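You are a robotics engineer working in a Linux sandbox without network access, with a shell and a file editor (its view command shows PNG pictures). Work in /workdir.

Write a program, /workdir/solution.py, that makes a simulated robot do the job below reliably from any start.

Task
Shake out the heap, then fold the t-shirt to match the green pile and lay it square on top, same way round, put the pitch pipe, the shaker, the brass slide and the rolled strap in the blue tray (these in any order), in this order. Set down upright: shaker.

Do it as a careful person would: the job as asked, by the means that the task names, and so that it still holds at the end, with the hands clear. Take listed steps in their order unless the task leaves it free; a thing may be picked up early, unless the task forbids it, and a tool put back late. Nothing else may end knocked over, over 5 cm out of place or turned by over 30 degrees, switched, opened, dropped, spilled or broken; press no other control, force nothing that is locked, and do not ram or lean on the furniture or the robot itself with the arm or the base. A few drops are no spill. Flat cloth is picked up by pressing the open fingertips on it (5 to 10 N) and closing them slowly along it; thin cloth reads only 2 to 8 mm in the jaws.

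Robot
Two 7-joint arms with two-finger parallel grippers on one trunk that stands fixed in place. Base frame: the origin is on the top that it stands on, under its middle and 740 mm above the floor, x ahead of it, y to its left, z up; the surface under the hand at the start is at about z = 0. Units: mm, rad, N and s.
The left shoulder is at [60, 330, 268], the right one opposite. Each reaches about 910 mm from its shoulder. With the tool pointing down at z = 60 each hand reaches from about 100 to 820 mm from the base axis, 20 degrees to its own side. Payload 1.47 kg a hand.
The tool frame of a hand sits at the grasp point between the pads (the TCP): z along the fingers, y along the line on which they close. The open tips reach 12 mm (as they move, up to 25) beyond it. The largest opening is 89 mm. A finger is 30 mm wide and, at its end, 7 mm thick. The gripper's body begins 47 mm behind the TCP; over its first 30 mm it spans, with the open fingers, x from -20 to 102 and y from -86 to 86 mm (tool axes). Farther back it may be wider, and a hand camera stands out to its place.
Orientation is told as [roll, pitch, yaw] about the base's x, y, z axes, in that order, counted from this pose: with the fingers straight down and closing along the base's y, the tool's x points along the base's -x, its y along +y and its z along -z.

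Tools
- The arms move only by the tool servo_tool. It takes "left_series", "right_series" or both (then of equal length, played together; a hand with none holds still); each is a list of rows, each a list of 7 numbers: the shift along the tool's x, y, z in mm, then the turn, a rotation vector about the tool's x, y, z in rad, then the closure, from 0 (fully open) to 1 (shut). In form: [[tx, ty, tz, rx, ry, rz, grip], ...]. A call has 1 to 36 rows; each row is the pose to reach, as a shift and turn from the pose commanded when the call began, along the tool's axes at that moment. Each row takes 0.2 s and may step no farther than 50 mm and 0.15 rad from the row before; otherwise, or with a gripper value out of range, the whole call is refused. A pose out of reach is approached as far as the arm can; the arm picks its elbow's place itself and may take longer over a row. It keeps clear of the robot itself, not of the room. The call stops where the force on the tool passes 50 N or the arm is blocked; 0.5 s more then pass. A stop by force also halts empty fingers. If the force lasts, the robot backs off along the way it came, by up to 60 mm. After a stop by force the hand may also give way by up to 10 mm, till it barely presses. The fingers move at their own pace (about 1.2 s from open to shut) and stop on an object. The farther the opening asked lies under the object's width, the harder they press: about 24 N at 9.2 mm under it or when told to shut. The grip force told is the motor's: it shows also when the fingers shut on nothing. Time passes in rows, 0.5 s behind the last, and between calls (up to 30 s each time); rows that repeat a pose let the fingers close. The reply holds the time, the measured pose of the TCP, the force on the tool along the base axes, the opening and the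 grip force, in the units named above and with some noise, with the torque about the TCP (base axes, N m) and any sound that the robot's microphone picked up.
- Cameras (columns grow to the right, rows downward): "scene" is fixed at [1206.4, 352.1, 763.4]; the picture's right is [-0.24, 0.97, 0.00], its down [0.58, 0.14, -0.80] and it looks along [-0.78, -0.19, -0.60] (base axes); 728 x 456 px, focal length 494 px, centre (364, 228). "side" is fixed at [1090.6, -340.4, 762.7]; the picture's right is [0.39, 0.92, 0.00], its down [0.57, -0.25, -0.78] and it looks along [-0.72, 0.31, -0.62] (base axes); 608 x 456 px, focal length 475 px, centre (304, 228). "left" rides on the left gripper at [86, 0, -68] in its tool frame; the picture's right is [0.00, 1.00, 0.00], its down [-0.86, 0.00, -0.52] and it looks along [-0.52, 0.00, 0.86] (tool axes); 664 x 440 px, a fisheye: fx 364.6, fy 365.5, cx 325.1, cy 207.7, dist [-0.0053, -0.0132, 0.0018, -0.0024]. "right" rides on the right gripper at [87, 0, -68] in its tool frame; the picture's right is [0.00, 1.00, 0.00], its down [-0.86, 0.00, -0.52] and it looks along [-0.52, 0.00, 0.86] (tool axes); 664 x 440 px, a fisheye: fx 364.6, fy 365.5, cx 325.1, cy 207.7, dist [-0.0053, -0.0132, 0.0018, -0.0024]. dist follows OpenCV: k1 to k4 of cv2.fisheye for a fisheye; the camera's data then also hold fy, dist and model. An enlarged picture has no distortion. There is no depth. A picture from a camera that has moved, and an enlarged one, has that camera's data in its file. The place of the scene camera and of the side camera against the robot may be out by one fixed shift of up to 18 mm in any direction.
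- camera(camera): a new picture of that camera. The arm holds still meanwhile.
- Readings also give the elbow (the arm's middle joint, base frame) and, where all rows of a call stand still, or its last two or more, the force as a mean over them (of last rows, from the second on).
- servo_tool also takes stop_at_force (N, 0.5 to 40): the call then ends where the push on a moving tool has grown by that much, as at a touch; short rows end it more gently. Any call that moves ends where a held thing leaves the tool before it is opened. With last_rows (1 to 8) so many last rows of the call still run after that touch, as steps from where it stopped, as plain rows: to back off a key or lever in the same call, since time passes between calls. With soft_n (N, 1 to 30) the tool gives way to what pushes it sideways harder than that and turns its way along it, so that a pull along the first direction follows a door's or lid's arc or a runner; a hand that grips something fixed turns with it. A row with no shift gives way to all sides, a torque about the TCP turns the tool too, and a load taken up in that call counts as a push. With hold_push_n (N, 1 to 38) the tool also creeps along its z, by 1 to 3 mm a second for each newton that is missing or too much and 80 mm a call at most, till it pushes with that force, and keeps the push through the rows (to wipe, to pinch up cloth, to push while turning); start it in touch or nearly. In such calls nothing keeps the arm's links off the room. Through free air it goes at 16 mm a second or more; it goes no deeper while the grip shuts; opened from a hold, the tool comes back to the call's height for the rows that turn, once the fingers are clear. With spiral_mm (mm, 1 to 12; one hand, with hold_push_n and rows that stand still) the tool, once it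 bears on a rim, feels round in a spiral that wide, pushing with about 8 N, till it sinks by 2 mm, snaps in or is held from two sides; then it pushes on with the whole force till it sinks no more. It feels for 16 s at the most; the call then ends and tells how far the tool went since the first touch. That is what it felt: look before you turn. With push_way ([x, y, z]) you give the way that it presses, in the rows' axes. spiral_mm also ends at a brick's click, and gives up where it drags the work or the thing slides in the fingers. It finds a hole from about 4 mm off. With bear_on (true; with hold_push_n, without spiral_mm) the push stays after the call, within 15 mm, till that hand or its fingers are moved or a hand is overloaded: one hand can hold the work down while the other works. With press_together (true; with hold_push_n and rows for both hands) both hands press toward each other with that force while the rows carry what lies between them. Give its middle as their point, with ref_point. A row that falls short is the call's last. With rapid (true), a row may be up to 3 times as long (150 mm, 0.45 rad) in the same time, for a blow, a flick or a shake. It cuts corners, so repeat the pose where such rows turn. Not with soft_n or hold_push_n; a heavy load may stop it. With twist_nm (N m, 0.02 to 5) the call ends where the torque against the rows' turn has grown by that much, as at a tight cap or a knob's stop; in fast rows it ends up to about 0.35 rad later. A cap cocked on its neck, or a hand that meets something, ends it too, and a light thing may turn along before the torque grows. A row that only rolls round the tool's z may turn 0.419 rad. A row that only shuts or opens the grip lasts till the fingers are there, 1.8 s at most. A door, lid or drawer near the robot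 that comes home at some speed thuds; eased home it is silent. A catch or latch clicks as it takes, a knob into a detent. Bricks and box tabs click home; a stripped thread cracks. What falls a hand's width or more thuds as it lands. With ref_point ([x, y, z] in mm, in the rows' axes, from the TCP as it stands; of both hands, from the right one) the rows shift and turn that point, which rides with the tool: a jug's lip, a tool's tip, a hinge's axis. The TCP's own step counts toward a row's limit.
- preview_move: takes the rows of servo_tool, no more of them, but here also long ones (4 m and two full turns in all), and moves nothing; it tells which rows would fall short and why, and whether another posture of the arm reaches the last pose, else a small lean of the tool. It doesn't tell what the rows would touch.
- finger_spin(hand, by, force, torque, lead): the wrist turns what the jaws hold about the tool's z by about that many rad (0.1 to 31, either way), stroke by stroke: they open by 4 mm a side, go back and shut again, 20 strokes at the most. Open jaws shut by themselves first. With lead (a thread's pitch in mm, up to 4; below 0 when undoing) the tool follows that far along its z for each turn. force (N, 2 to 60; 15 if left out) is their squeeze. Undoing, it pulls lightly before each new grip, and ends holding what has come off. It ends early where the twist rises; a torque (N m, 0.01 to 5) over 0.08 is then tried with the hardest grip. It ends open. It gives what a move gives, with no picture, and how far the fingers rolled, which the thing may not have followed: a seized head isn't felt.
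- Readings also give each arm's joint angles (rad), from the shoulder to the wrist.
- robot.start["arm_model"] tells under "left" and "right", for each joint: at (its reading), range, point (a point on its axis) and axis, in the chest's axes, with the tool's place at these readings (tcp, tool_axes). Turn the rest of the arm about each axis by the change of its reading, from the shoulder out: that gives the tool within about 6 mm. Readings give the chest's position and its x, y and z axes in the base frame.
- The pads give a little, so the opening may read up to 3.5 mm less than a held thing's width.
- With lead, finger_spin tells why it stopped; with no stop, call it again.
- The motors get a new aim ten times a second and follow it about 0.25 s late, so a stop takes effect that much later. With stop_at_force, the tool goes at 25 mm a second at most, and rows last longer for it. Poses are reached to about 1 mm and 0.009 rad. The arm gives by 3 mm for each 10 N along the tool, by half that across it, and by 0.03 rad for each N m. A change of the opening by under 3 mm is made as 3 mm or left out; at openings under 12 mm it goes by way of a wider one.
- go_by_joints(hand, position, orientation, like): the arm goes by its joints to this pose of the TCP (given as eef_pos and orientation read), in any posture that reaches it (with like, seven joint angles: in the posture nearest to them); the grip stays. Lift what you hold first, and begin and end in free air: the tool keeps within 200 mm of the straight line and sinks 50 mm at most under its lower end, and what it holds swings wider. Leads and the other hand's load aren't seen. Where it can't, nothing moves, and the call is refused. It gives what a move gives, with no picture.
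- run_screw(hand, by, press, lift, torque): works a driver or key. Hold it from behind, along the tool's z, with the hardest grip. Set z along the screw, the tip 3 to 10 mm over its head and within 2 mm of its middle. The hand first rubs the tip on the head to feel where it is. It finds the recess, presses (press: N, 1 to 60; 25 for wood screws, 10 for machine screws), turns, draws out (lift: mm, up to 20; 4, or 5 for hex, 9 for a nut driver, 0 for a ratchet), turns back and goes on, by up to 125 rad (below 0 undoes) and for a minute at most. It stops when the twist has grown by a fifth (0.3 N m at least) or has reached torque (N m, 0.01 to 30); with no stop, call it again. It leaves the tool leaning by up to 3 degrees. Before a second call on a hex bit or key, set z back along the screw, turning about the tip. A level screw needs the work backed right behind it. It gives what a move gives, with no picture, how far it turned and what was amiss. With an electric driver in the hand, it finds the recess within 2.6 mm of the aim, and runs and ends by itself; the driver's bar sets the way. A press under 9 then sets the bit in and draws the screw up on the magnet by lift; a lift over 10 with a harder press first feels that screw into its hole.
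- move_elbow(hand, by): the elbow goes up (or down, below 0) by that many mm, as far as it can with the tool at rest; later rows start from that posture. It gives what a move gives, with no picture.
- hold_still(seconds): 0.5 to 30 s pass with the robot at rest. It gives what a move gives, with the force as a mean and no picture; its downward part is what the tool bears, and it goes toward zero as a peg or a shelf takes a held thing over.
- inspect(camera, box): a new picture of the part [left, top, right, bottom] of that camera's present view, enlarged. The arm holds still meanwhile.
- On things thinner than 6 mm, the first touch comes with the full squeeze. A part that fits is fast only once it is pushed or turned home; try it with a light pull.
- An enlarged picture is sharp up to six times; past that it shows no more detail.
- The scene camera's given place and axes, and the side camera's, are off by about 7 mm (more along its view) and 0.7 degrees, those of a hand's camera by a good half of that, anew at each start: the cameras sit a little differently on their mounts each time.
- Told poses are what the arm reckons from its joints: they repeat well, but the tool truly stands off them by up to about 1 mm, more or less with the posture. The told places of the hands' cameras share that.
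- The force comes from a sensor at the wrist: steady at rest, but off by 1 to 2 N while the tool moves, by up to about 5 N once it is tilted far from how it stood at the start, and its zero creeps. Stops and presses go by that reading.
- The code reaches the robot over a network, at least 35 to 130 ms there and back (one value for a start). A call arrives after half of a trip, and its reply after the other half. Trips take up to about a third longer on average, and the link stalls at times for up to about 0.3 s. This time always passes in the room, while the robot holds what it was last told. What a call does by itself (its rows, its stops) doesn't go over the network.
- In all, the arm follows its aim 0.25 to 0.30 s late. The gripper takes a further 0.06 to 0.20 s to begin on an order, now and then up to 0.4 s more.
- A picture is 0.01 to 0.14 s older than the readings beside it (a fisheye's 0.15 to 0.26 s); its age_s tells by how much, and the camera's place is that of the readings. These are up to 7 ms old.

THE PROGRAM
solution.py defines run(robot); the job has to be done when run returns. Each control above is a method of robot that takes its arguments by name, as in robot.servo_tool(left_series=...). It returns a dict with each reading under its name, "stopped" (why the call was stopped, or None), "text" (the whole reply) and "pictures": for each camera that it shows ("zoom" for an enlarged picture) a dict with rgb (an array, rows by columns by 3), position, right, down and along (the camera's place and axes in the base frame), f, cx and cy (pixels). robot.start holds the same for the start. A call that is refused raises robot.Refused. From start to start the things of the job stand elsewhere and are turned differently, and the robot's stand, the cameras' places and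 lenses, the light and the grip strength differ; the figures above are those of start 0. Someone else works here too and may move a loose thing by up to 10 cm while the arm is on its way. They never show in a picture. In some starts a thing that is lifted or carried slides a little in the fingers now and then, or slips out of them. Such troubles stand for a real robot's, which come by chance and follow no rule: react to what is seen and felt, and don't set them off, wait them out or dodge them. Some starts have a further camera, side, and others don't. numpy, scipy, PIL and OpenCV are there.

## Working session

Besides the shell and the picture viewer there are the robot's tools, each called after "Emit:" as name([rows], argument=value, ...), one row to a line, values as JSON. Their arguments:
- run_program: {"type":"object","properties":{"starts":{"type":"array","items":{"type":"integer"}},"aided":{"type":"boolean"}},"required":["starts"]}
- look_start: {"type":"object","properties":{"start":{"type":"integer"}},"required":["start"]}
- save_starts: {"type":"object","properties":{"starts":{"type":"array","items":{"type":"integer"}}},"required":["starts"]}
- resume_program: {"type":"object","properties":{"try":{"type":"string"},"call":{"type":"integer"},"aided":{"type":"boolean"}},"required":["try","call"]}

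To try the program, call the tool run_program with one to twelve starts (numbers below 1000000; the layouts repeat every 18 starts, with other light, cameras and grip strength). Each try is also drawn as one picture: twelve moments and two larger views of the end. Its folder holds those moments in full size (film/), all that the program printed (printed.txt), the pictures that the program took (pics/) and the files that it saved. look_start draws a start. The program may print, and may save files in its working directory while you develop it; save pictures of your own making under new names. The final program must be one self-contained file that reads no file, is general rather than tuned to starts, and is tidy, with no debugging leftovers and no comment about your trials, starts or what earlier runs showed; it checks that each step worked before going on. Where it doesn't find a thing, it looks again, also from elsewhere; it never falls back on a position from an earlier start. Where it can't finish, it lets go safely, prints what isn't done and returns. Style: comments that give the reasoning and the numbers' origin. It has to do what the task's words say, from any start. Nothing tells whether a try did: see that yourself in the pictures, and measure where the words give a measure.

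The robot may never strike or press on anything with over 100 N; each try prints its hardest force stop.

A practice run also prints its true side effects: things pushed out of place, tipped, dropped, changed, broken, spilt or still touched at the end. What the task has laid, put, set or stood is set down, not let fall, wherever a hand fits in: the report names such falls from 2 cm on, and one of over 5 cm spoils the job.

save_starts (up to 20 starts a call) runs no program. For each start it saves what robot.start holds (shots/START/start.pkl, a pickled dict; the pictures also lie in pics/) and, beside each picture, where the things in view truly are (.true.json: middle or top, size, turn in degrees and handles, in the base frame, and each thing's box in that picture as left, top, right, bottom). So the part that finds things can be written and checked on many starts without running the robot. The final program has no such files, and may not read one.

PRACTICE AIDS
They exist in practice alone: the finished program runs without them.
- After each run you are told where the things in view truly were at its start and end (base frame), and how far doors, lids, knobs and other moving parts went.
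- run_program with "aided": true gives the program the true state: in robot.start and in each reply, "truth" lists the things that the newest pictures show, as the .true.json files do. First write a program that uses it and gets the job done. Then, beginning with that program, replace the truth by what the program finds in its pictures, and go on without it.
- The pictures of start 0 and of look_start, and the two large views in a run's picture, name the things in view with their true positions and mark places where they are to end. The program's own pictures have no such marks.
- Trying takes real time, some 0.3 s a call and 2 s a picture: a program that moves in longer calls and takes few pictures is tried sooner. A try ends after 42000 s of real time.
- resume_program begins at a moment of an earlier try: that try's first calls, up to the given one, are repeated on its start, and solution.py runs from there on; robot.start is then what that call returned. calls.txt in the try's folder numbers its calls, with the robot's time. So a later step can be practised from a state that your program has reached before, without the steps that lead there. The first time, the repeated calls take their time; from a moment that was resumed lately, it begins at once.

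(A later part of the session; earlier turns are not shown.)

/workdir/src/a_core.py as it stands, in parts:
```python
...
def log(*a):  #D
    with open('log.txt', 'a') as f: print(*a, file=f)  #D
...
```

Emit:
run_program(starts=[181,182,183,187,188,190,192,193,194,195,196,197], aided=false)

```text
start 181: the program ran to its end; ended at 398 s after 315 calls; force stops 0; side effects: none; picture: runs/017_start181/film.png
truly, at the start (base frame, mm): green t-shirt middle [577.0, -372.0, 34.0], its own corners (two of the hem, then the upper outer ends) [[508.0, -367.0, 2.0], [563.0, -372.0, 1.0], [598.0, -468.0, 1.0], [524.0, -286.0, 5.0]], the middle of its top edge [667.0, -385.0, 2.0], 21% lying open; pitch pipe middle [184.0, 424.0, 9.0], turned -102.0 degrees; lesson box top [398.0, 416.0, 4.0], turned -87.0 degrees; shaker middle [175.0, 321.0, 26.0], turned -107.0 degrees; brass slide middle [259.0, 407.0, 25.0], turned -60.0 degrees; rolled strap middle [256.0, 332.0, 20.0], turned -99.0 degrees
truly, at the end (base frame, mm): green t-shirt middle [266.0, -326.0, 67.0], its own corners (two of the hem, then the upper outer ends) [[336.0, -311.0, 56.0], [301.0, -341.0, 61.0], [260.0, -390.0, 66.0], [299.0, -273.0, 67.0]], the middle of its top edge [382.0, -350.0, 51.0], 26% lying open; pitch pipe middle [434.0, 443.0, 13.0], turned -98.0 degrees; lesson box top [398.0, 416.0, 4.0], turned -87.0 degrees; shaker middle [365.0, 377.0, 30.0], turned -103.0 degrees; brass slide middle [439.0, 379.0, 29.0], turned -56.0 degrees; rolled strap middle [358.0, 443.0, 24.0], turned -95.0 degrees; blue tray middle [398.0, 416.0, 18.0], turned -87.0 degrees; folded green t-shirt middle [289.0, -328.0, 39.0], turned -97.0 degrees; folded green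 t-shirt middle [287.0, -330.0, 18.0], turned -100.0 degrees
Trying again: the rolled strap was missed
Trying again: the rolled strap was missed
Trying again: the rolled strap was missed
Trying again: the rolled strap was missed
Trying again: the rolled strap was missed
Trying again: the rolled strap was missed
Trying again: the rolled strap was missed
Trying again: the rolled strap was missed
Trying again: the rolled strap was missed
Done.

start 182: the program ran to its end; ended at 290 s after 227 calls; force stops 0; side effects: none; picture: runs/017_start182/film.png
truly, at the start (base frame, mm): green t-shirt middle [562.0, -426.0, 34.0], its own corners (two of the hem, then the upper outer ends) [[493.0, -426.0, 2.0], [549.0, -427.0, 1.0], [590.0, -520.0, 1.0], [504.0, -344.0, 5.0]], the middle of its top edge [654.0, -432.0, 2.0], 21% lying open; pitch pipe middle [190.0, 268.0, 9.0], turned -87.0 degrees; lesson box top [400.0, 269.0, 4.0], turned -88.0 degrees; shaker middle [174.0, 188.0, 26.0], turned -91.0 degrees; brass slide middle [271.0, 268.0, 25.0], turned -67.0 degrees; rolled strap middle [254.0, 175.0, 20.0], turned -98.0 degrees; blue tray middle [400.0, 269.0, 18.0], turned -88.0 degrees; napkin middle [582.0, 262.0, 18.0], its own corners [[606.0, 371.0, 1.0], [562.0, 289.0, 2.0], [546.0, 130.0, 1.0], [634.0, 239.0, 1.0]], 26% lying open
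truly, at the end (base frame, mm): green t-shirt middle [267.0, -474.0, 67.0], its own corners (two of the hem, then the upper outer ends) [[314.0, -378.0, 51.0], [307.0, -476.0, 60.0], [293.0, -460.0, 54.0], [300.0, -519.0, 72.0]], the middle of its top edge [371.0, -467.0, 51.0], 24% lying open; pitch pipe middle [437.0, 294.0, 13.0], turned -85.0 degrees; lesson box top [400.0, 269.0, 4.0], turned -88.0 degrees; shaker middle [368.0, 231.0, 30.0], turned -89.0 degrees; brass slide middle [439.0, 228.0, 29.0], turned -69.0 degrees; rolled strap middle [363.0, 297.0, 24.0], turned -96.0 degrees; folded green t-shirt middle [291.0, -470.0, 39.0], turned -87.0 degrees; folded green t-shirt middle [291.0, -466.0, 18.0], turned -90.0 degrees; shirt board middle [289.0, -468.0, 4.0], turned -88.0 degrees
Trying again: a move fell short
Trying again: the pile was not found again
Not done: the shirt is not folded onto the pile (the pile was not found again)

start 183: the program ran to its end; ended at 269 s after 190 calls; force stops 0; side effects: none; picture: runs/017_start183/film.png
truly, at the start (base frame, mm): green t-shirt middle [639.0, -255.0, 34.0], its own corners (two of the hem, then the upper outer ends) [[570.0, -251.0, 2.0], [625.0, -255.0, 1.0], [662.0, -350.0, 1.0], [584.0, -170.0, 5.0]], the middle of its top edge [730.0, -265.0, 2.0], 21% lying open; pitch pipe middle [240.0, 508.0, 9.0], turned -89.0 degrees; lesson box top [446.0, 490.0, 4.0], turned -94.0 degrees; shaker middle [228.0, 420.0, 26.0], turned -106.0 degrees; brass slide middle [314.0, 516.0, 25.0], turned -103.0 degrees; rolled strap middle [313.0, 421.0, 20.0], turned -98.0 degrees; folded green t-shirt middle [363.0, -249.0, 39.0], turned -85.0 degrees; folded green t-shirt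 middle [363.0, -243.0, 18.0], turned -87.0 degrees; shirt board middle [360.0, -246.0, 4.0], turned -86.0 degrees
truly, at the end (base frame, mm): green t-shirt middle [344.0, -248.0, 66.0], its own corners (two of the hem, then the upper outer ends) [[424.0, -218.0, 67.0], [412.0, -226.0, 61.0], [328.0, -317.0, 66.0], [330.0, -204.0, 66.0]], the middle of its top edge [454.0, -246.0, 51.0], 25% lying open; pitch pipe middle [486.0, 514.0, 13.0], turned -93.0 degrees; lesson box top [446.0, 491.0, 4.0], turned -94.0 degrees; shaker middle [410.0, 458.0, 30.0], turned -110.0 degrees; brass slide middle [481.0, 450.0, 29.0], turned -111.0 degrees; rolled strap middle [411.0, 525.0, 24.0], turned -102.0 degrees; blue tray middle [446.0, 491.0, 18.0], turned -94.0 degrees
Done.

start 187: the program ran to its end; ended at 271 s after 187 calls; force stops 0; side effects: none; picture: runs/017_start187/film.png
truly, at the start (base frame, mm): green t-shirt middle [568.0, -67.0, 34.0], its own corners (two of the hem, then the upper outer ends) [[499.0, -64.0, 2.0], [554.0, -67.0, 1.0], [592.0, -162.0, 1.0], [512.0, 17.0, 5.0]], the middle of its top edge [659.0, -76.0, 2.0], 21% lying open; pitch pipe middle [198.0, 662.0, 9.0], turned -78.0 degrees; lesson box top [395.0, 679.0, 4.0], turned -90.0 degrees; shaker middle [172.0, 573.0, 26.0], turned -104.0 degrees; brass slide middle [263.0, 651.0, 25.0], turned -73.0 degrees; rolled strap middle [256.0, 580.0, 20.0], turned -93.0 degrees; folded green t-shirt middle [275.0, -92.0, 39.0], turned -94.0 degrees; folded green t-shirt middle [273.0, -93.0, 18.0], turned -96.0 degrees; shirt board middle [272.0, -89.0, 4.0], turned -95.0 degrees
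truly, at the end (base frame, mm): green t-shirt middle [261.0, -90.0, 65.0], its own corners (two of the hem, then the upper outer ends) [[311.0, -62.0, 59.0], [318.0, -121.0, 54.0], [284.0, -75.0, 54.0], [309.0, -81.0, 67.0]], the middle of its top edge [382.0, -106.0, 51.0], 27% lying open; pitch pipe middle [433.0, 706.0, 13.0], turned -79.0 degrees; lesson box top [395.0, 679.0, 4.0], turned -90.0 degrees; shaker middle [367.0, 704.0, 30.0], turned -104.0 degrees; brass slide middle [433.0, 642.0, 29.0], turned -72.0 degrees; rolled strap middle [373.0, 639.0, 24.0], turned -103.0 degrees; blue tray middle [395.0, 679.0, 18.0], turned -90.0 degrees; napkin middle [582.0, 662.0, 18.0], its own corners [[606.0, 771.0, 1.0], [562.0, 689.0, 2.0], [546.0, 530.0, 1.0], [634.0, 639.0, 1.0]], 26% lying open
Done.

start 188: the program ran to its end; ended at 285 s after 193 calls; force stops 0; side effects: none; picture: runs/017_start188/film.png
truly, at the start (base frame, mm): green t-shirt middle [630.0, -328.0, 34.0], its own corners (two of the hem, then the upper outer ends) [[562.0, -316.0, 2.0], [617.0, -327.0, 1.0], [642.0, -425.0, 1.0], [585.0, -237.0, 5.0]], the middle of its top edge [719.0, -349.0, 2.0], 21% lying open; pitch pipe middle [219.0, 468.0, 9.0], turned -104.0 degrees; lesson box top [444.0, 458.0, 4.0], turned -93.0 degrees; shaker middle [222.0, 384.0, 26.0], turned -97.0 degrees; brass slide middle [313.0, 448.0, 25.0], turned -110.0 degrees; rolled strap middle [304.0, 378.0, 20.0], turned -111.0 degrees; folded green t-shirt middle [373.0, -261.0, 39.0], turned -89.0 degrees; folded green t-shirt middle [371.0, -258.0, 18.0], turned -92.0 degrees
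truly, at the end (base frame, mm): green t-shirt middle [351.0, -260.0, 66.0], its own corners (two of the hem, then the upper outer ends) [[416.0, -235.0, 67.0], [398.0, -263.0, 57.0], [370.0, -229.0, 70.0], [378.0, -266.0, 74.0]], the middle of its top edge [465.0, -271.0, 51.0], 26% lying open; pitch pipe middle [481.0, 478.0, 13.0], turned -106.0 degrees; lesson box top [444.0, 456.0, 4.0], turned -93.0 degrees; shaker middle [407.0, 419.0, 30.0], turned -100.0 degrees; brass slide middle [480.0, 413.0, 29.0], turned -112.0 degrees; rolled strap middle [409.0, 486.0, 24.0], turned -114.0 degrees; blue tray middle [444.0, 456.0, 18.0], turned -93.0 degrees
Done.

start 190: the program ran to its end; ended at 286 s after 214 calls; force stops 0; side effects: none; picture: runs/017_start190/film.png
truly, at the start (base frame, mm): green t-shirt middle [617.0, -477.0, 34.0], its own corners (two of the hem, then the upper outer ends) [[548.0, -483.0, 2.0], [604.0, -479.0, 1.0], [653.0, -569.0, 1.0], [551.0, -401.0, 5.0]], the middle of its top edge [708.0, -475.0, 2.0], 21% lying open; pitch pipe middle [241.0, 303.0, 9.0], turned -80.0 degrees; lesson box top [445.0, 314.0, 4.0], turned -88.0 degrees; shaker middle [244.0, 231.0, 26.0], turned -81.0 degrees; brass slide middle [309.0, 314.0, 25.0], turned -85.0 degrees; rolled strap middle [319.0, 214.0, 20.0], turned -84.0 degrees; blue tray middle [445.0, 314.0, 18.0], turned -88.0 degrees; napkin middle [632.0, 312.0, 18.0], its own corners [[656.0, 421.0, 1.0], [612.0, 339.0, 2.0], [596.0, 180.0, 1.0], [684.0, 289.0, 1.0]], 26% lying open; folded green t-shirt middle [330.0, -397.0, 39.0], turned -84.0 degrees
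truly, at the end (base frame, mm): green t-shirt middle [317.0, -400.0, 63.0], its own corners (two of the hem, then the upper outer ends) [[388.0, -369.0, 59.0], [399.0, -431.0, 58.0], [337.0, -453.0, 58.0], [334.0, -395.0, 68.0]], the middle of its top edge [427.0, -389.0, 51.0], 28% lying open; pitch pipe middle [482.0, 342.0, 13.0], turned -79.0 degrees; lesson box top [445.0, 314.0, 4.0], turned -88.0 degrees; shaker middle [414.0, 278.0, 30.0], turned -79.0 degrees; brass slide middle [484.0, 276.0, 29.0], turned -81.0 degrees; rolled strap middle [408.0, 342.0, 24.0], turned -83.0 degrees; folded green t-shirt middle [330.0, -397.0, 39.0], turned -84.0 degrees; folded green t-shirt middle [330.0, -390.0, 18.0], turned -87.0 degrees; shirt board middle [327.0, -394.0, 4.0], turned -85.0 degrees
Done.

start 192: the program ran to its end; ended at 300 s after 211 calls; force stops 0; side effects: none; picture: runs/017_start192/film.png
truly, at the start (base frame, mm): green t-shirt middle [631.0, -441.0, 34.0], its own corners (two of the hem, then the upper outer ends) [[561.0, -439.0, 2.0], [617.0, -441.0, 1.0], [655.0, -536.0, 1.0], [574.0, -357.0, 5.0]], the middle of its top edge [722.0, -450.0, 2.0], 21% lying open; pitch pipe middle [237.0, 366.0, 9.0], turned -86.0 degrees; lesson box top [448.0, 352.0, 4.0], turned -89.0 degrees; shaker middle [231.0, 289.0, 26.0], turned -111.0 degrees; brass slide middle [298.0, 380.0, 25.0], turned -57.0 degrees; rolled strap middle [306.0, 287.0, 20.0], turned -67.0 degrees; blue tray middle [448.0, 352.0, 18.0], turned -89.0 degrees; napkin middle [632.0, 362.0, 18.0], its own corners [[656.0, 471.0, 1.0], [612.0, 389.0, 2.0], [596.0, 230.0, 1.0], [684.0, 339.0, 1.0]], 26% lying open
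truly, at the end (base frame, mm): green t-shirt middle [317.0, -394.0, 66.0], its own corners (two of the hem, then the upper outer ends) [[354.0, -311.0, 61.0], [373.0, -398.0, 63.0], [361.0, -434.0, 62.0], [341.0, -385.0, 72.0]], the middle of its top edge [422.0, -349.0, 51.0], 27% lying open; pitch pipe middle [486.0, 375.0, 13.0], turned -115.0 degrees; lesson box top [449.0, 351.0, 4.0], turned -89.0 degrees; shaker middle [414.0, 313.0, 30.0], turned -111.0 degrees; brass slide middle [487.0, 310.0, 29.0], turned -57.0 degrees; rolled strap middle [412.0, 379.0, 24.0], turned -66.0 degrees; folded green t-shirt middle [331.0, -386.0, 39.0], turned -67.0 degrees; folded green t-shirt middle [328.0, -384.0, 18.0], turned -69.0 degrees; shirt board middle [327.0, -384.0, 4.0], turned -68.0 degrees
Done.

start 193: the program ran to its end; ended at 303 s after 259 calls; force stops 0; side effects: none; picture: runs/017_start193/film.png
truly, at the start (base frame, mm): green t-shirt middle [640.0, -394.0, 34.0], its own corners (two of the hem, then the upper outer ends) [[571.0, -390.0, 2.0], [626.0, -394.0, 1.0], [662.0, -490.0, 1.0], [585.0, -309.0, 5.0]], the middle of its top edge [730.0, -406.0, 2.0], 21% lying open; pitch pipe middle [220.0, 405.0, 9.0], turned -90.0 degrees; lesson box top [444.0, 391.0, 4.0], turned -92.0 degrees; shaker middle [246.0, 330.0, 26.0], turned -80.0 degrees; brass slide middle [306.0, 423.0, 25.0], turned -100.0 degrees; rolled strap middle [318.0, 341.0, 20.0], turned -86.0 degrees; blue tray middle [444.0, 391.0, 18.0], turned -92.0 degrees; napkin middle [632.0, 412.0, 18.0], its own corners [[656.0, 521.0, 1.0], [612.0, 439.0, 2.0], [596.0, 280.0, 1.0], [684.0, 389.0, 1.0]], 26% lying open
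truly, at the end (base frame, mm): green t-shirt middle [331.0, -373.0, 67.0], its own corners (two of the hem, then the upper outer ends) [[394.0, -380.0, 64.0], [390.0, -399.0, 62.0], [354.0, -424.0, 58.0], [355.0, -428.0, 76.0]], the middle of its top edge [431.0, -400.0, 51.0], 24% lying open; pitch pipe middle [483.0, 418.0, 13.0], turned -92.0 degrees; lesson box top [444.0, 393.0, 4.0], turned -92.0 degrees; shaker middle [408.0, 360.0, 30.0], turned -83.0 degrees; brass slide middle [481.0, 353.0, 29.0], turned -103.0 degrees; rolled strap middle [408.0, 426.0, 24.0], turned -87.0 degrees; folded green t-shirt middle [343.0, -372.0, 39.0], turned -111.0 degrees; folded green t-shirt middle [341.0, -365.0, 18.0], turned -113.0 degrees; shirt board middle [342.0, -368.0, 4.0], turned -112.0 degrees; blue tray middle [444.0, 393.0, 18.0], turned -92.0 degrees
Done.

start 194: the program ran to its end; ended at 298 s after 188 calls; force stops 0; side effects: none; picture: runs/017_start194/film.png
truly, at the start (base frame, mm): green t-shirt middle [630.0, -383.0, 34.0], its own corners (two of the hem, then the upper outer ends) [[562.0, -393.0, 2.0], [617.0, -386.0, 1.0], [671.0, -472.0, 1.0], [559.0, -311.0, 5.0]], the middle of its top edge [721.0, -375.0, 2.0], 21% lying open; pitch pipe middle [232.0, 393.0, 9.0], turned -96.0 degrees; lesson box top [447.0, 392.0, 4.0], turned -97.0 degrees; shaker middle [230.0, 313.0, 26.0], turned -93.0 degrees; brass slide middle [317.0, 404.0, 25.0], turned -95.0 degrees; rolled strap middle [300.0, 344.0, 20.0], turned -89.0 degrees
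truly, at the end (base frame, mm): green t-shirt middle [416.0, -19.0, 16.0], its own corners (two of the hem, then the upper outer ends) [[337.0, 226.0, 15.0], [475.0, 65.0, 2.0], [328.0, -198.0, 11.0], [519.0, -53.0, 3.0]], the middle of its top edge [404.0, -156.0, 2.0], 30% lying open; pitch pipe middle [490.0, 407.0, 13.0], turned -74.0 degrees; lesson box top [448.0, 389.0, 4.0], turned -98.0 degrees; shaker middle [408.0, 355.0, 30.0], turned -87.0 degrees; brass slide middle [479.0, 339.0, 29.0], turned -151.0 degrees; rolled strap middle [416.0, 422.0, 24.0], turned -82.0 degrees; folded green t-shirt middle [342.0, -364.0, 39.0], turned -101.0 degrees; folded green t-shirt middle [341.0, -364.0, 18.0], turned -104.0 degrees; blue tray middle [448.0, 389.0, 18.0], turned -98.0 degrees; shirt board middle [340.0, -360.0, 4.0], turned -102.0 degrees
Trying again: the cloth slipped out of the fingers
Not done: the shirt is not folded onto the pile (the shirt would not lie flat and face down)

start 195: the program ran to its end; ended at 292 s after 194 calls; force stops 0; side effects: none; picture: runs/017_start195/film.png
truly, at the start (base frame, mm): green t-shirt middle [584.0, -168.0, 34.0], its own corners (two of the hem, then the upper outer ends) [[515.0, -161.0, 2.0], [571.0, -167.0, 1.0], [603.0, -264.0, 1.0], [532.0, -81.0, 5.0]], the middle of its top edge [674.0, -181.0, 2.0], 21% lying open; pitch pipe middle [171.0, 564.0, 9.0], turned -89.0 degrees; lesson box top [397.0, 525.0, 4.0], turned -91.0 degrees; shaker middle [190.0, 487.0, 26.0], turned -88.0 degrees; brass slide middle [272.0, 556.0, 25.0], turned -64.0 degrees; rolled strap middle [253.0, 487.0, 20.0], turned -75.0 degrees; folded green t-shirt middle [305.0, -212.0,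 39.0], turned -92.0 degrees; folded green t-shirt middle [303.0, -211.0, 18.0], turned -95.0 degrees; shirt board middle [302.0, -209.0, 4.0], turned -94.0 degrees
truly, at the end (base frame, mm): green t-shirt middle [297.0, -209.0, 63.0], its own corners (two of the hem, then the upper outer ends) [[377.0, -173.0, 58.0], [392.0, -266.0, 53.0], [300.0, -227.0, 69.0], [301.0, -165.0, 59.0]], the middle of its top edge [398.0, -216.0, 57.0], 27% lying open; pitch pipe middle [436.0, 550.0, 13.0], turned -91.0 degrees; lesson box top [397.0, 526.0, 4.0], turned -91.0 degrees; shaker middle [363.0, 492.0, 30.0], turned -90.0 degrees; brass slide middle [434.0, 484.0, 29.0], turned -68.0 degrees; rolled strap middle [361.0, 558.0, 24.0], turned -77.0 degrees; blue tray middle [397.0, 526.0, 18.0], turned -91.0 degrees; napkin middle [582.0, 562.0, 18.0], its own corners [[606.0, 671.0, 1.0], [562.0, 589.0, 2.0], [546.0, 430.0, 1.0], [634.0, 539.0, 1.0]], 26% lying open
Done.

start 196: the program ran to its end; ended at 288 s after 244 calls; force stops 0; side effects: none; picture: runs/017_start196/film.png
truly, at the start (base frame, mm): green t-shirt middle [524.0, -496.0, 34.0], its own corners (two of the hem, then the upper outer ends) [[455.0, -494.0, 2.0], [511.0, -496.0, 1.0], [550.0, -591.0, 1.0], [467.0, -413.0, 5.0]], the middle of its top edge [616.0, -504.0, 2.0], 21% lying open; pitch pipe middle [135.0, 216.0, 9.0], turned -98.0 degrees; lesson box top [347.0, 190.0, 4.0], turned -94.0 degrees; shaker middle [149.0, 149.0, 26.0], turned -82.0 degrees; brass slide middle [220.0, 204.0, 25.0], turned -91.0 degrees; rolled strap middle [218.0, 113.0, 20.0], turned -82.0 degrees; napkin middle [532.0, 212.0, 18.0], its own corners [[556.0, 321.0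, 1.0], [512.0, 239.0, 2.0], [496.0, 80.0, 1.0], [584.0, 189.0, 1.0]], 26% lying open; blue tray middle [347.0, 190.0, 18.0], turned -94.0 degrees
truly, at the end (base frame, mm): green t-shirt middle [224.0, -571.0, 66.0], its own corners (two of the hem, then the upper outer ends) [[288.0, -576.0, 58.0], [261.0, -614.0, 58.0], [252.0, -555.0, 59.0], [244.0, -596.0, 80.0]], the middle of its top edge [337.0, -607.0, 52.0], 27% lying open; pitch pipe middle [387.0, 215.0, 13.0], turned -102.0 degrees; lesson box top [347.0, 191.0, 4.0], turned -94.0 degrees; shaker middle [312.0, 160.0, 30.0], turned -55.0 degrees; brass slide middle [383.0, 148.0, 29.0], turned -94.0 degrees; rolled strap middle [313.0, 223.0, 24.0], turned -85.0 degrees; folded green t-shirt middle [243.0, -573.0, 39.0], turned -110.0 degrees; folded green t-shirt middle [241.0, -566.0, 18.0], turned -113.0 degrees; shirt board middle [241.0, -569.0, 4.0], turned -111.0 degrees
Done.

start 197: the program ran to its end; ended at 307 s after 213 calls; force stops 0; side effects: none; picture: runs/017_start197/film.png
truly, at the start (base frame, mm): green t-shirt middle [642.0, -196.0, 34.0], its own corners (two of the hem, then the upper outer ends) [[572.0, -195.0, 2.0], [628.0, -197.0, 1.0], [668.0, -290.0, 1.0], [584.0, -113.0, 5.0]], the middle of its top edge [733.0, -203.0, 2.0], 21% lying open; pitch pipe middle [242.0, 501.0, 9.0], turned -71.0 degrees; lesson box top [448.0, 488.0, 4.0], turned -94.0 degrees; shaker middle [221.0, 414.0, 26.0], turned -95.0 degrees; brass slide middle [323.0, 510.0, 25.0], turned -85.0 degrees; rolled strap middle [320.0, 437.0, 20.0], turned -100.0 degrees; folded green t-shirt middle [345.0, -246.0, 39.0], turned -81.0 degrees; folded green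 t-shirt middle [345.0, -237.0, 18.0], turned -83.0 degrees; shirt board middle [342.0, -244.0, 4.0], turned -82.0 degrees
truly, at the end (base frame, mm): green t-shirt middle [325.0, -249.0, 66.0], its own corners (two of the hem, then the upper outer ends) [[377.0, -193.0, 63.0], [380.0, -248.0, 59.0], [336.0, -314.0, 65.0], [382.0, -281.0, 74.0]], the middle of its top edge [438.0, -218.0, 51.0], 25% lying open; pitch pipe middle [488.0, 506.0, 13.0], turned -76.0 degrees; lesson box top [448.0, 486.0, 4.0], turned -95.0 degrees; shaker middle [407.0, 449.0, 30.0], turned 130.0 degrees; brass slide middle [483.0, 441.0, 29.0], turned -89.0 degrees; rolled strap middle [413.0, 517.0, 24.0], turned -104.0 degrees; blue tray middle [448.0, 486.0, 18.0], turned -95.0 degrees
Done.
```

```bash
cd /workdir; cat > dev/sum.sh <<'E'
#!/bin/bash
# usage: sum.sh run [starts]
r=$1; shift; ss="$@"; [ -z "$ss" ] && ss=$(ls -d runs/${r}_start* | sed 's/.*start//')
for s in $ss; do echo "== $s ($((s%18)))"; grep -E "${K:-STRIP|PACKET|LAID|HOLD|RETRY|FAILED|UNTANGLE|MISSED}" runs/${r}_start$s/log.txt | sed -E 's/([0-9]+\.[0-9]{2})[0-9]+/\1/g; s/Box\(centre=array|axis=array|length=|width=| [0-9:]{8}$//g; s/ +/ /g' | cut -c1-${W:-230}; done
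E
chmod +x dev/sum.sh; dev/sum.sh 017
```

```text
== 181 (1)
STRIP ([444.9 , 40.18]), ([ 1. , -0.02]), 431.96, 170.48) [ 6.47 -0.6 ] [[83, -83], [84, -84], [83, -85], [88, -86], [87, -89], [86, -88], [81, -79]]
HOLD 0.04 (-1, 0.15, 0) 0.04 (-1, 0.15, 0)
PACKET ([577.72, 44.89]), ([ 1. , -0.02]), 241.93, 194.94)
HOLD 0.04 (-1, 0.15, 0) 0.13 (-1, 0.42, 0)
LAID ([ 285.94, -327.03]), ([ 0.99, -0.11]), 227.02, 184.96) [-113.38 -92.97] [112.32 93.19] ([ 286.59, -326.78]), ([ 0.99, -0.1 ]), 215.88, 179.12)
== 182 (2)
STRIP ([ 424.42, -107.97]), ([1. , 0.06]), 440.11, 167.94) [-1.38 2.81] [[88, -73], [86, -79], [80, -83], [78, -87], [78, -89], [86, -89], [101, -87]]
HOLD 0.04 (-1, 0.15, 0) 0.04 (-1, 0.15, 0)
PACKET ([570.98, -87.11]), ([1. , 0.06]), 236.64, 206.23)
HOLD 0.14 (-1, 0.15, 0) 0.13 (-1, 0.42, 0)
RETRY lay_on_pile a move fell short
RETRY lay_on_pile the pile was not found again
RETRY lay_on_pile the pile was not found again
FAILED the pile was not found again
== 183 (3)
STRIP ([464.86, 118.44]), ([1., 0.]), 434.28, 158.43) [-2.82 0.56] [[78, -76], [80, -78], [80, -80], [82, -84], [79, -79], [79, -79], [75, -71]]
HOLD 0.04 (-1, 0.15, 0) 0.04 (-1, 0.15, 0)
PACKET ([598.03, 111.27]), ([1., 0.]), 229.56, 173.68)
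HOLD 0.04 (-1, 0.15, 0) 0.04 (-1, 0.15, 0)
LAID ([ 357.88, -248.32]), ([0.99, 0.11]), 221.86, 172.65) [-113.96 -86.56] [107.96 86.11] ([ 360.93, -247.96]), ([0.99, 0.1 ]), 215.76, 178.71)
== 187 (7)
STRIP ([439.22, 269.46]), ([1. , 0.01]), 437.94, 167.58) [0.23 5.27] [[84, -82], [85, -85], [83, -83], [84, -84], [84, -84], [84, -82], [79, -81]]
HOLD 0.09 (-1, 0.3, 0) 0.2 (1, 0.6, 0)
PACKET ([572.09, 264.32]), ([1. , 0.01]), 210.73, 176.48)
HOLD 0.04 (-1, 0.15, 0) 0.1 (-1, 0.15, 0)
LAID ([281.49, -91.92]), ([ 1. , -0.02]), 227.74, 198.72) [-108.5 -98.6] [120.52 101.38] ([273.56, -90.78]), ([ 1. , -0.05]), 216.17, 179.51)
== 188 (8)
STRIP ([472.05, 96.35]), ([1. , 0.02]), 426.87, 163.89) [ 1.91 -3.68] [[78, -77], [80, -82], [83, -81], [84, -83], [84, -83], [83, -85], [81, -83]]
HOLD 0.04 (-1, 0.15, 0) 0.04 (-1, 0.15, 0)
PACKET ([600.86, 98.85]), ([1. , 0.02]), 226.12, 179.69)
HOLD 0.04 (-1, 0.15, 0) 0.04 (-1, 0.15, 0)
LAID ([ 367.5, -263.5]), ([ 1., -0.]), 231.0, 181.0) [-120.61 -94.86] [112.06 89.34] ([ 371.68, -260.07]), ([1. , 0.02]), 216.80, 179.69)
== 190 (10)
STRIP ([474.09, -43.21]), ([ 1. , -0.04]), 432.60, 173.33) [ 3.81 -6.02] [[81, -81], [83, -83], [85, -85], [88, -87], [90, -90], [92, -92], [94, -96]]
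HOLD 0.04 (-1, 0.15, 0) 0.04 (-1, 0.15, 0)
PACKET ([609.07, -47.11]), ([ 1. , -0.04]), 229.55, 188.89)
HOLD 0.04 (-1, 0.15, 0) 0.04 (-1, 0.15, 0)
LAID ([ 330.62, -399.86]), ([0.99, 0.11]), 227.19, 193.10) [-111.59 -100.32] [115.13 93.54] ([ 328.4 , -396.54]), ([0.99, 0.1 ]), 217.01, 180.08)
== 192 (12)
STRIP ([474.31, 15.95]), ([ 1. , -0.01]), 435.40, 172.05) [4.08 4.18] [[84, -80], [85, -85], [86, -85], [88, -88], [89, -91], [87, -85], [86, -82]]
HOLD 0.04 (-1, 0.15, 0) 0.04 (-1, 0.15, 0)
PACKET ([611.06, 13.59]), ([ 1. , -0.01]), 230.91, 185.26)
HOLD 0.63 (1, 0.78, -0.4) 0.04 (-1, 0.15, 0)
LAID ([ 330.57, -384.04]), ([0.92, 0.38]), 218.02, 197.26) [-107.84 -99.09] [111.76 98.16] ([ 329.45, -385.47]), ([0.91, 0.41]), 217.50, 180.35)
== 193 (13)
STRIP ([474.12, 16.89]), ([1. , 0.01]), 435.74, 159.41) [2.25 1.35] [[80, -80], [80, -80], [81, -81], [81, -83], [79, -81], [78, -78], [74, -72]]
HOLD 0.04 (-1, 0.15, 0) 0.04 (-1, 0.15, 0)
PACKET ([612.06, 27.41]), ([1. , 0.01]), 234.36, 168.35)
HOLD 0.04 (-1, 0.15, 0) 0.09 (-1, 0.3, 0)
LAID ([ 341.36, -375.55]), ([ 0.94, -0.33]), 211.88, 181.39) [-105.24 -94.3 ] [106.67 87.13] ([ 341.81, -371.59]), ([ 0.94, -0.34]), 217.15, 179.13)
== 194 (14)
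RETRY spread_shirt the cloth slipped out of the fingers
FAILED the shirt would not lie flat and face down
== 195 (15)
STRIP ([448.97, 149.25]), ([1. , 0.04]), 437.98, 173.02) [2.01 2.13] [[93, -79], [91, -88], [87, -92], [87, -96], [86, -86], [82, -78], [78, -70]]
HOLD 0.04 (-1, 0.15, 0) 0.08 (-1, 0.15, 0)
PACKET ([575.03, 149.04]), ([1. , 0.04]), 212.08, 196.29)
HOLD 0.04 (-1, 0.15, 0) 0.2 (-1, 0.15, 0)
LAID ([ 306.5, -211.5]), ([ 1., -0.]), 213.00, 200.99) [-105.32 -99.56] [111.42 100.82] ([ 303.03, -210.71]), ([ 1. , -0.02]), 217.69, 179.30)
== 196 (16)
STRIP ([ 392.83, -194.46]), ([1. , 0.03]), 432.74, 166.08) [-1.61 -3.67] [[75, -78], [84, -84], [85, -84], [86, -84], [84, -84], [84, -84], [79, -84]]
HOLD 0.04 (-1, 0.15, 0) 0.53 (-1, 0.42, 0.4)
MISSED PINCH ['left']
PACKET ([ 516.49, -196.29]), ([1. , 0.03]), 197.94, 175.13)
HOLD 0.23 (1, 0.78, 0) 0.04 (-1, 0.15, 0)
LAID ([ 236.48, -576.72]), ([ 0.95, -0.32]), 234.31, 189.46) [-119.68 -101.28] [114.75 88.47] ([ 241.42, -571.1 ]), ([ 0.94, -0.33]), 218.59, 180.74)
UNTANGLE
== 197 (17)
MISSED PINCH ['left']
STRIP ([479.42, 123.24]), ([ 1. , -0.04]), 430.82, 157.92) [ 6.2 -3.47] [[82, -79], [82, -80], [81, -82], [80, -83], [78, -80], [75, -74], [77, -67]]
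HOLD 0.04 (-1, 0.15, 0) 0.04 (-1, 0.15, 0)
PACKET ([619.47, 120.21]), ([ 1. , -0.04]), 229.80, 167.30)
HOLD 0.04 (-1, 0.15, 0) 0.04 (-1, 0.15, 0)
LAID ([ 339.96, -243.79]), ([0.98, 0.22]), 226.44, 186.52) [-115.42 -86.28] [111.79 100.2 ] ([ 343.92, -246.69]), ([0.98, 0.18]), 218.59, 180.38)
```

```bash
cd /workdir; cat > dev/final.py <<'E'
"""usage: final.py run out [starts]: the enlarged picture of the laid shirt, per start"""
import sys,glob,cv2,numpy as np,re
run,out=sys.argv[1:3]; ss=sys.argv[3:] or [d.split('start')[1] for d in sorted(glob.glob(f'runs/{run}_start*'))]
ims=[]
for s in ss:
    d=f'runs/{run}_start{s}'; L=open(d+'/log.txt').read()
    m=re.search(r'SKETCH (\d+) near[^\n]*\n(?:[^\n]*\n)?LAID Box\(centre=array\(\[\s*([-\d.]+)\s*,\s*([-\d.]+)',L)
    if not m: im=np.zeros((330,330,3),np.uint8)
    else:
        im=cv2.imread(f'{d}/k{int(m[1]):02d}_near.jpg'); h,w=im.shape[:2]; r=int(h-(float(m[2])-60)); c=int(w-(float(m[3])+850))
        im=cv2.copyMakeBorder(im,165,165,165,165,0)[r:r+330,c:c+330]
        im=np.clip(im*(150/max(60,np.median(im[120:200,120:200,1]))),0,255).astype(np.uint8)
    im=cv2.resize(im,None,fx=1.5,fy=1.5,interpolation=cv2.INTER_CUBIC); cv2.putText(im,s,(3,20),0,0.7,(255,255,255),2); ims.append(im)
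while len(ims)%4: ims.append(ims[0]*0)
cv2.imwrite(out,np.vstack([np.hstack(ims[i:i+4]) for i in range(0,len(ims),4)]))
E
python3 dev/final.py 017 viz/f.jpg
```

```text
(no output)
```

View /workdir/viz/f.jpg

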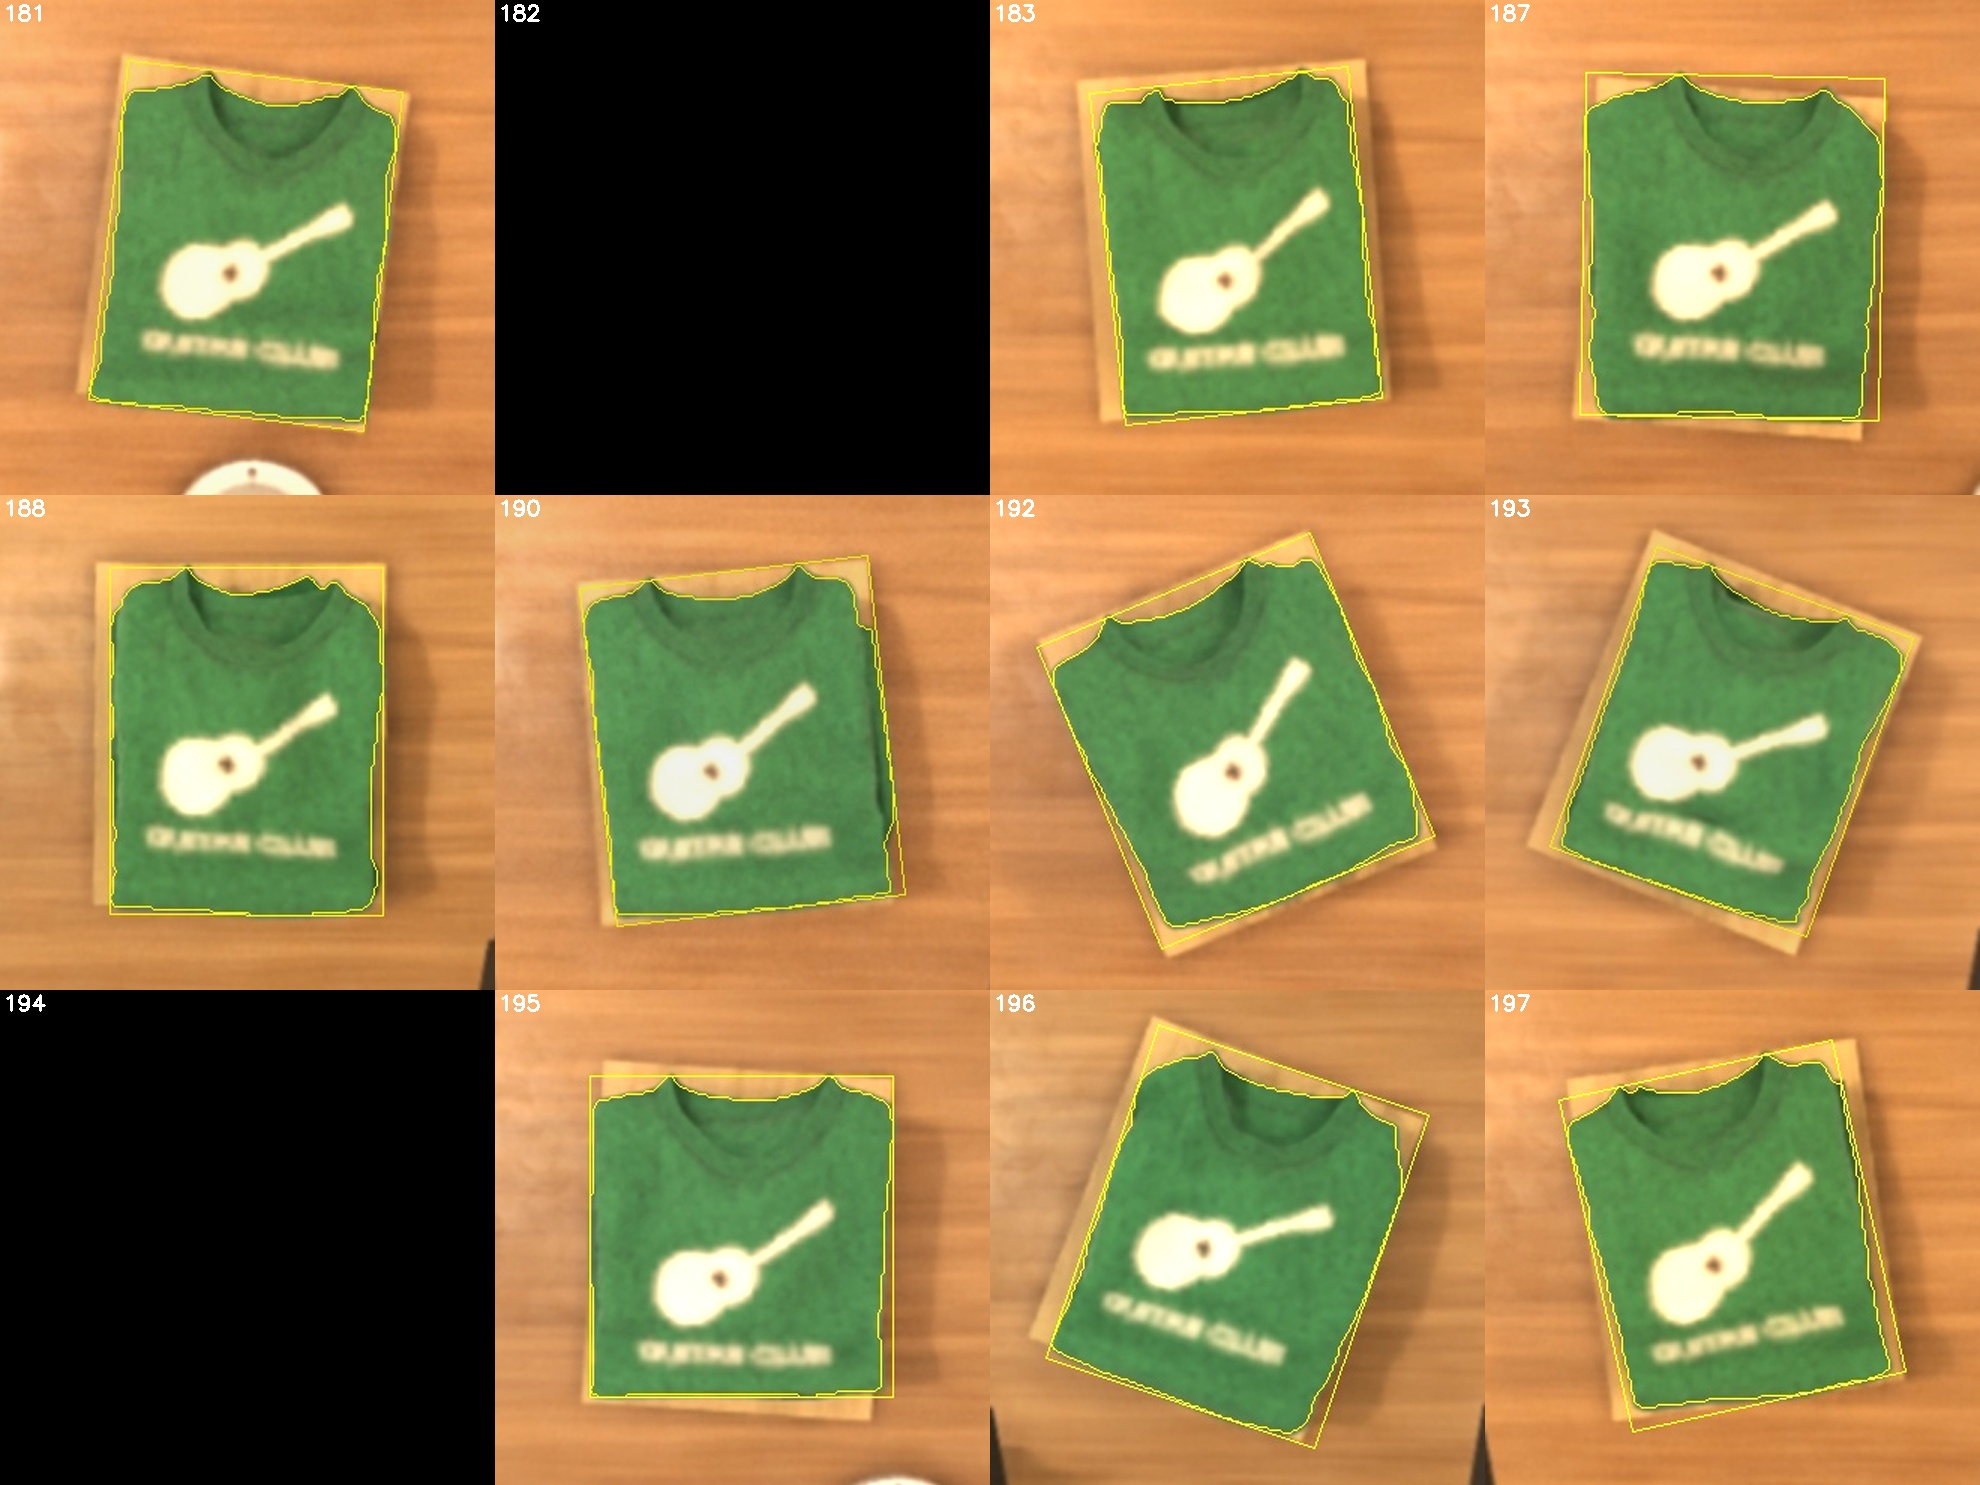

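```bash
cd /workdir; echo 182; grep -B7 -A6 -m1 "RETRY" runs/017_start182/log.txt | cut -c1-420; echo; echo 194; sed -n '/^BENCH/,/RETRY/p' runs/017_start194/log.txt | cut -c1-300; grep SPREAD runs/017_start194/log.txt
```

```text
182
transfer Box(centre=array([571.59, -96.66]), axis=array([0.99, 0.15]), length=236.6484581031749, width=178.03425660388524) 200.6484581031749 [ 486.25 -109.52    4.  ] [ 210.9  -476.54   58.5 ]
  t=155.7 dt=1.5 wall=5 n=3 {'rapid': True} l:[333.1, 580.8, 380.9] e=3 F[-0.3, 0.0, -0.4] w=88.7 E[38, 279, 561] r:[329.7, -579.9, 380.1] e=0 F[0.1, 0.4, -0.8] w=88.7 E[-23, -358, 553]
HOLD 0.14 (-1, 0.15, 0) 0.13 (-1, 0.42, 0)
  t=160.3 dt=4.6 wall=9 n=9 {'rapid': True} l:[476.0, -46.5, 130.1] e=1 F[-0.2, 0.1, 0.0] w=40.3 E[62, 84, 434] r:[495.9, -174.3, 133.5] e=2 F[0.1, 0.1, -0.4] w=40.3 E[143, -314, 553]
  t=161.7 dt=1.4 wall=50 n=4  l:[477.3, -46.3, 32.6] e=2 F[-0.6, 0.1, 4.7] w=40.9 E[76, 63, 397] r:[496.7, -174.5, 35.2] e=3 F[-0.4, -0.2, 3.0] w=40.3 E[202, -303, 527]
  t=163.6 dt=1.9 wall=226 n=1  l:[478.3, -46.1, 34.3] e=4 F[0.1, -0.5, 6.6] w=7.6 E[75, 63, 399] r:[497.9, -174.2, 36.6] e=5 F[0.4, 0.5, 5.3] w=6.8 E[201, -304, 527]
  t=172.5 dt=8.9 wall=662 n=34  l:[221.3, -404.9, 126.2] e=43 F[-0.8, -3.2, -0.8] w=7.2 E[107, 69, 403] r:[227.2, -543.7, 115.2] e=30 F[0.1, 3.6, 0.0] w=6.5 E[-12, -371, 553] left hand out of reach, approached as far as the arm can: row 33 (row 33: the arm would meet the other arm; short by 12.0 mm and 0.0 rad)
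RETRY lay_on_pile a move fell short
  t=174.7 dt=2.2 wall=191 n=17 {'stop_at_force': 4} l:[220.9, -405.6, 98.3] e=53 F[-0.8, -3.1, -0.1] w=7.2 E[92, 61, 391] r:[228.1, -544.0, 91.0] e=46 F[0.3, 2.5, 2.9] w=6.5 E[13, -376, 558] stopped in row 8 (right hand): the force on the tool changed by as much as was asked; the commanded pose now lies on the row's line, as far along as the tool got
  t=177.3 dt=2.6 wall=179 n=4  l:[222.0, -404.1, 167.5] e=2 F[-0.5, 0.0, -0.1] w=38.3 E[74, 67, 406] r:[227.8, -544.3, 160.9] e=0 F[-0.5, 0.5, -0.2] w=38.3 E[-43, -361, 546]
  t=181.0 dt=3.7 wall=19 n=11 {'rapid': True} l:[333.3, 579.0, 385.4] e=6 F[0.0, 0.2, -0.4] w=88.7 E[68, 617, 342] r:[329.9, -580.9, 379.9] e=1 F[0.0, 0.2, -0.3] w=88.7 E[-46, -404, 535]
  t=189.4 dt=2.0 wall=6 n=7 {'rapid': True} l:[329.4, 579.6, 380.1] e=1 F[0.1, 0.1, -0.4] w=88.7 E[-25, 359, 552] r:[496.6, -99.6, 356.7] e=2 F[0.0, 0.4, -0.8] w=88.7 E[43, -316, 564]
  t=191.8 dt=2.4 wall=7 n=4 {'rapid': True} l:[329.4, 579.8, 380.0] e=1 F[0.0, 0.1, -0.4] w=88.7 E[-25, 359, 552] r:[498.7, -100.6, 526.8] e=1 F[-0.2, 0.1, -0.7] w=88.7 E[89, -305, 562]
RETRY lay_on_pile the pile was not found again

194
BENCH Box(centre=array([ 341.13, -363.05]), axis=array([ 0.98, -0.18]), length=217.76954724123357, width=180.60903407530097) 47.7 10.253168226999378 738.0
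  t=26.9 dt=1.3 wall=4 n=3 {'rapid': True} l:[329.1, 580.4, 380.0] e=1 F[-0.1, -0.1, -0.1] w=88.8 E[5, 310, 560] r:[568.1, -376.0, 326.2] e=1 F[-0.4, 0.1, 0.0] w=88.8 E[62, -324, 565]
SPREAD None 29398.768453225493 23:13:30
SKETCH 4 tips [  60. -850.] (740, 1700) 23:13:30
  t=30.6 dt=3.7 wall=11 n=11 {'rapid': True} l:[546.1, -294.2, 128.2] e=3 F[-0.1, -0.3, -0.3] w=25.7 E[265, 144, 380] r:[682.1, -467.0, 127.3] e=2 F[-0.3, 0.3, -0.2] w=25.7 E[274, -388, 465]
  t=32.0 dt=1.4 wall=46 n=4  l:[545.6, -294.2, 29.7] e=2 F[-0.3, -0.3, 2.2] w=25.7 E[272, 133, 336] r:[681.5, -467.2, 28.3] e=3 F[-0.2, 0.1, 1.8] w=25.7 E[299, -395, 433]
  t=32.7 dt=0.7 wall=46 n=1  r:[681.5, -467.2, 28.2] e=4 F[0.0, 0.0, 2.3] w=25.7 E[299, -395, 433]
  t=34.7 dt=2.0 wall=122 n=1  l:[545.1, -294.4, 29.2] e=2 F[-1.3, -0.5, 2.2] w=1.2 E[273, 133, 335] r:[681.6, -467.1, 28.0] e=4 F[-0.2, 0.4, 2.3] w=3.1 E[299, -395, 433]
  t=39.2 dt=4.5 wall=226 n=16  l:[519.9, 210.1, 429.4] e=1 F[0.4, -0.2, -0.2] w=0.7 E[129, 321, 558] r:[520.7, -189.1, 431.6] e=2 F[-0.1, 0.5, -0.5] w=3.1 E[136, -315, 556]
RETRY spread_shirt the cloth slipped out of the fingers
SPREAD None 29398.768453225493 23:13:30
SPREAD (array([554.  , 133.69]), array([ 501.21, -156.79])) 46108.080281957344 23:28:14
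SPREAD None 53724.89053064044 23:39:57
SPREAD None 63110.19584141046 23:54:50
SPREAD None 73752.798287173 00:10:56
SPREAD None 80719.35071403235 00:29:20
SPREAD None 50070.663737822324 00:41:52
```

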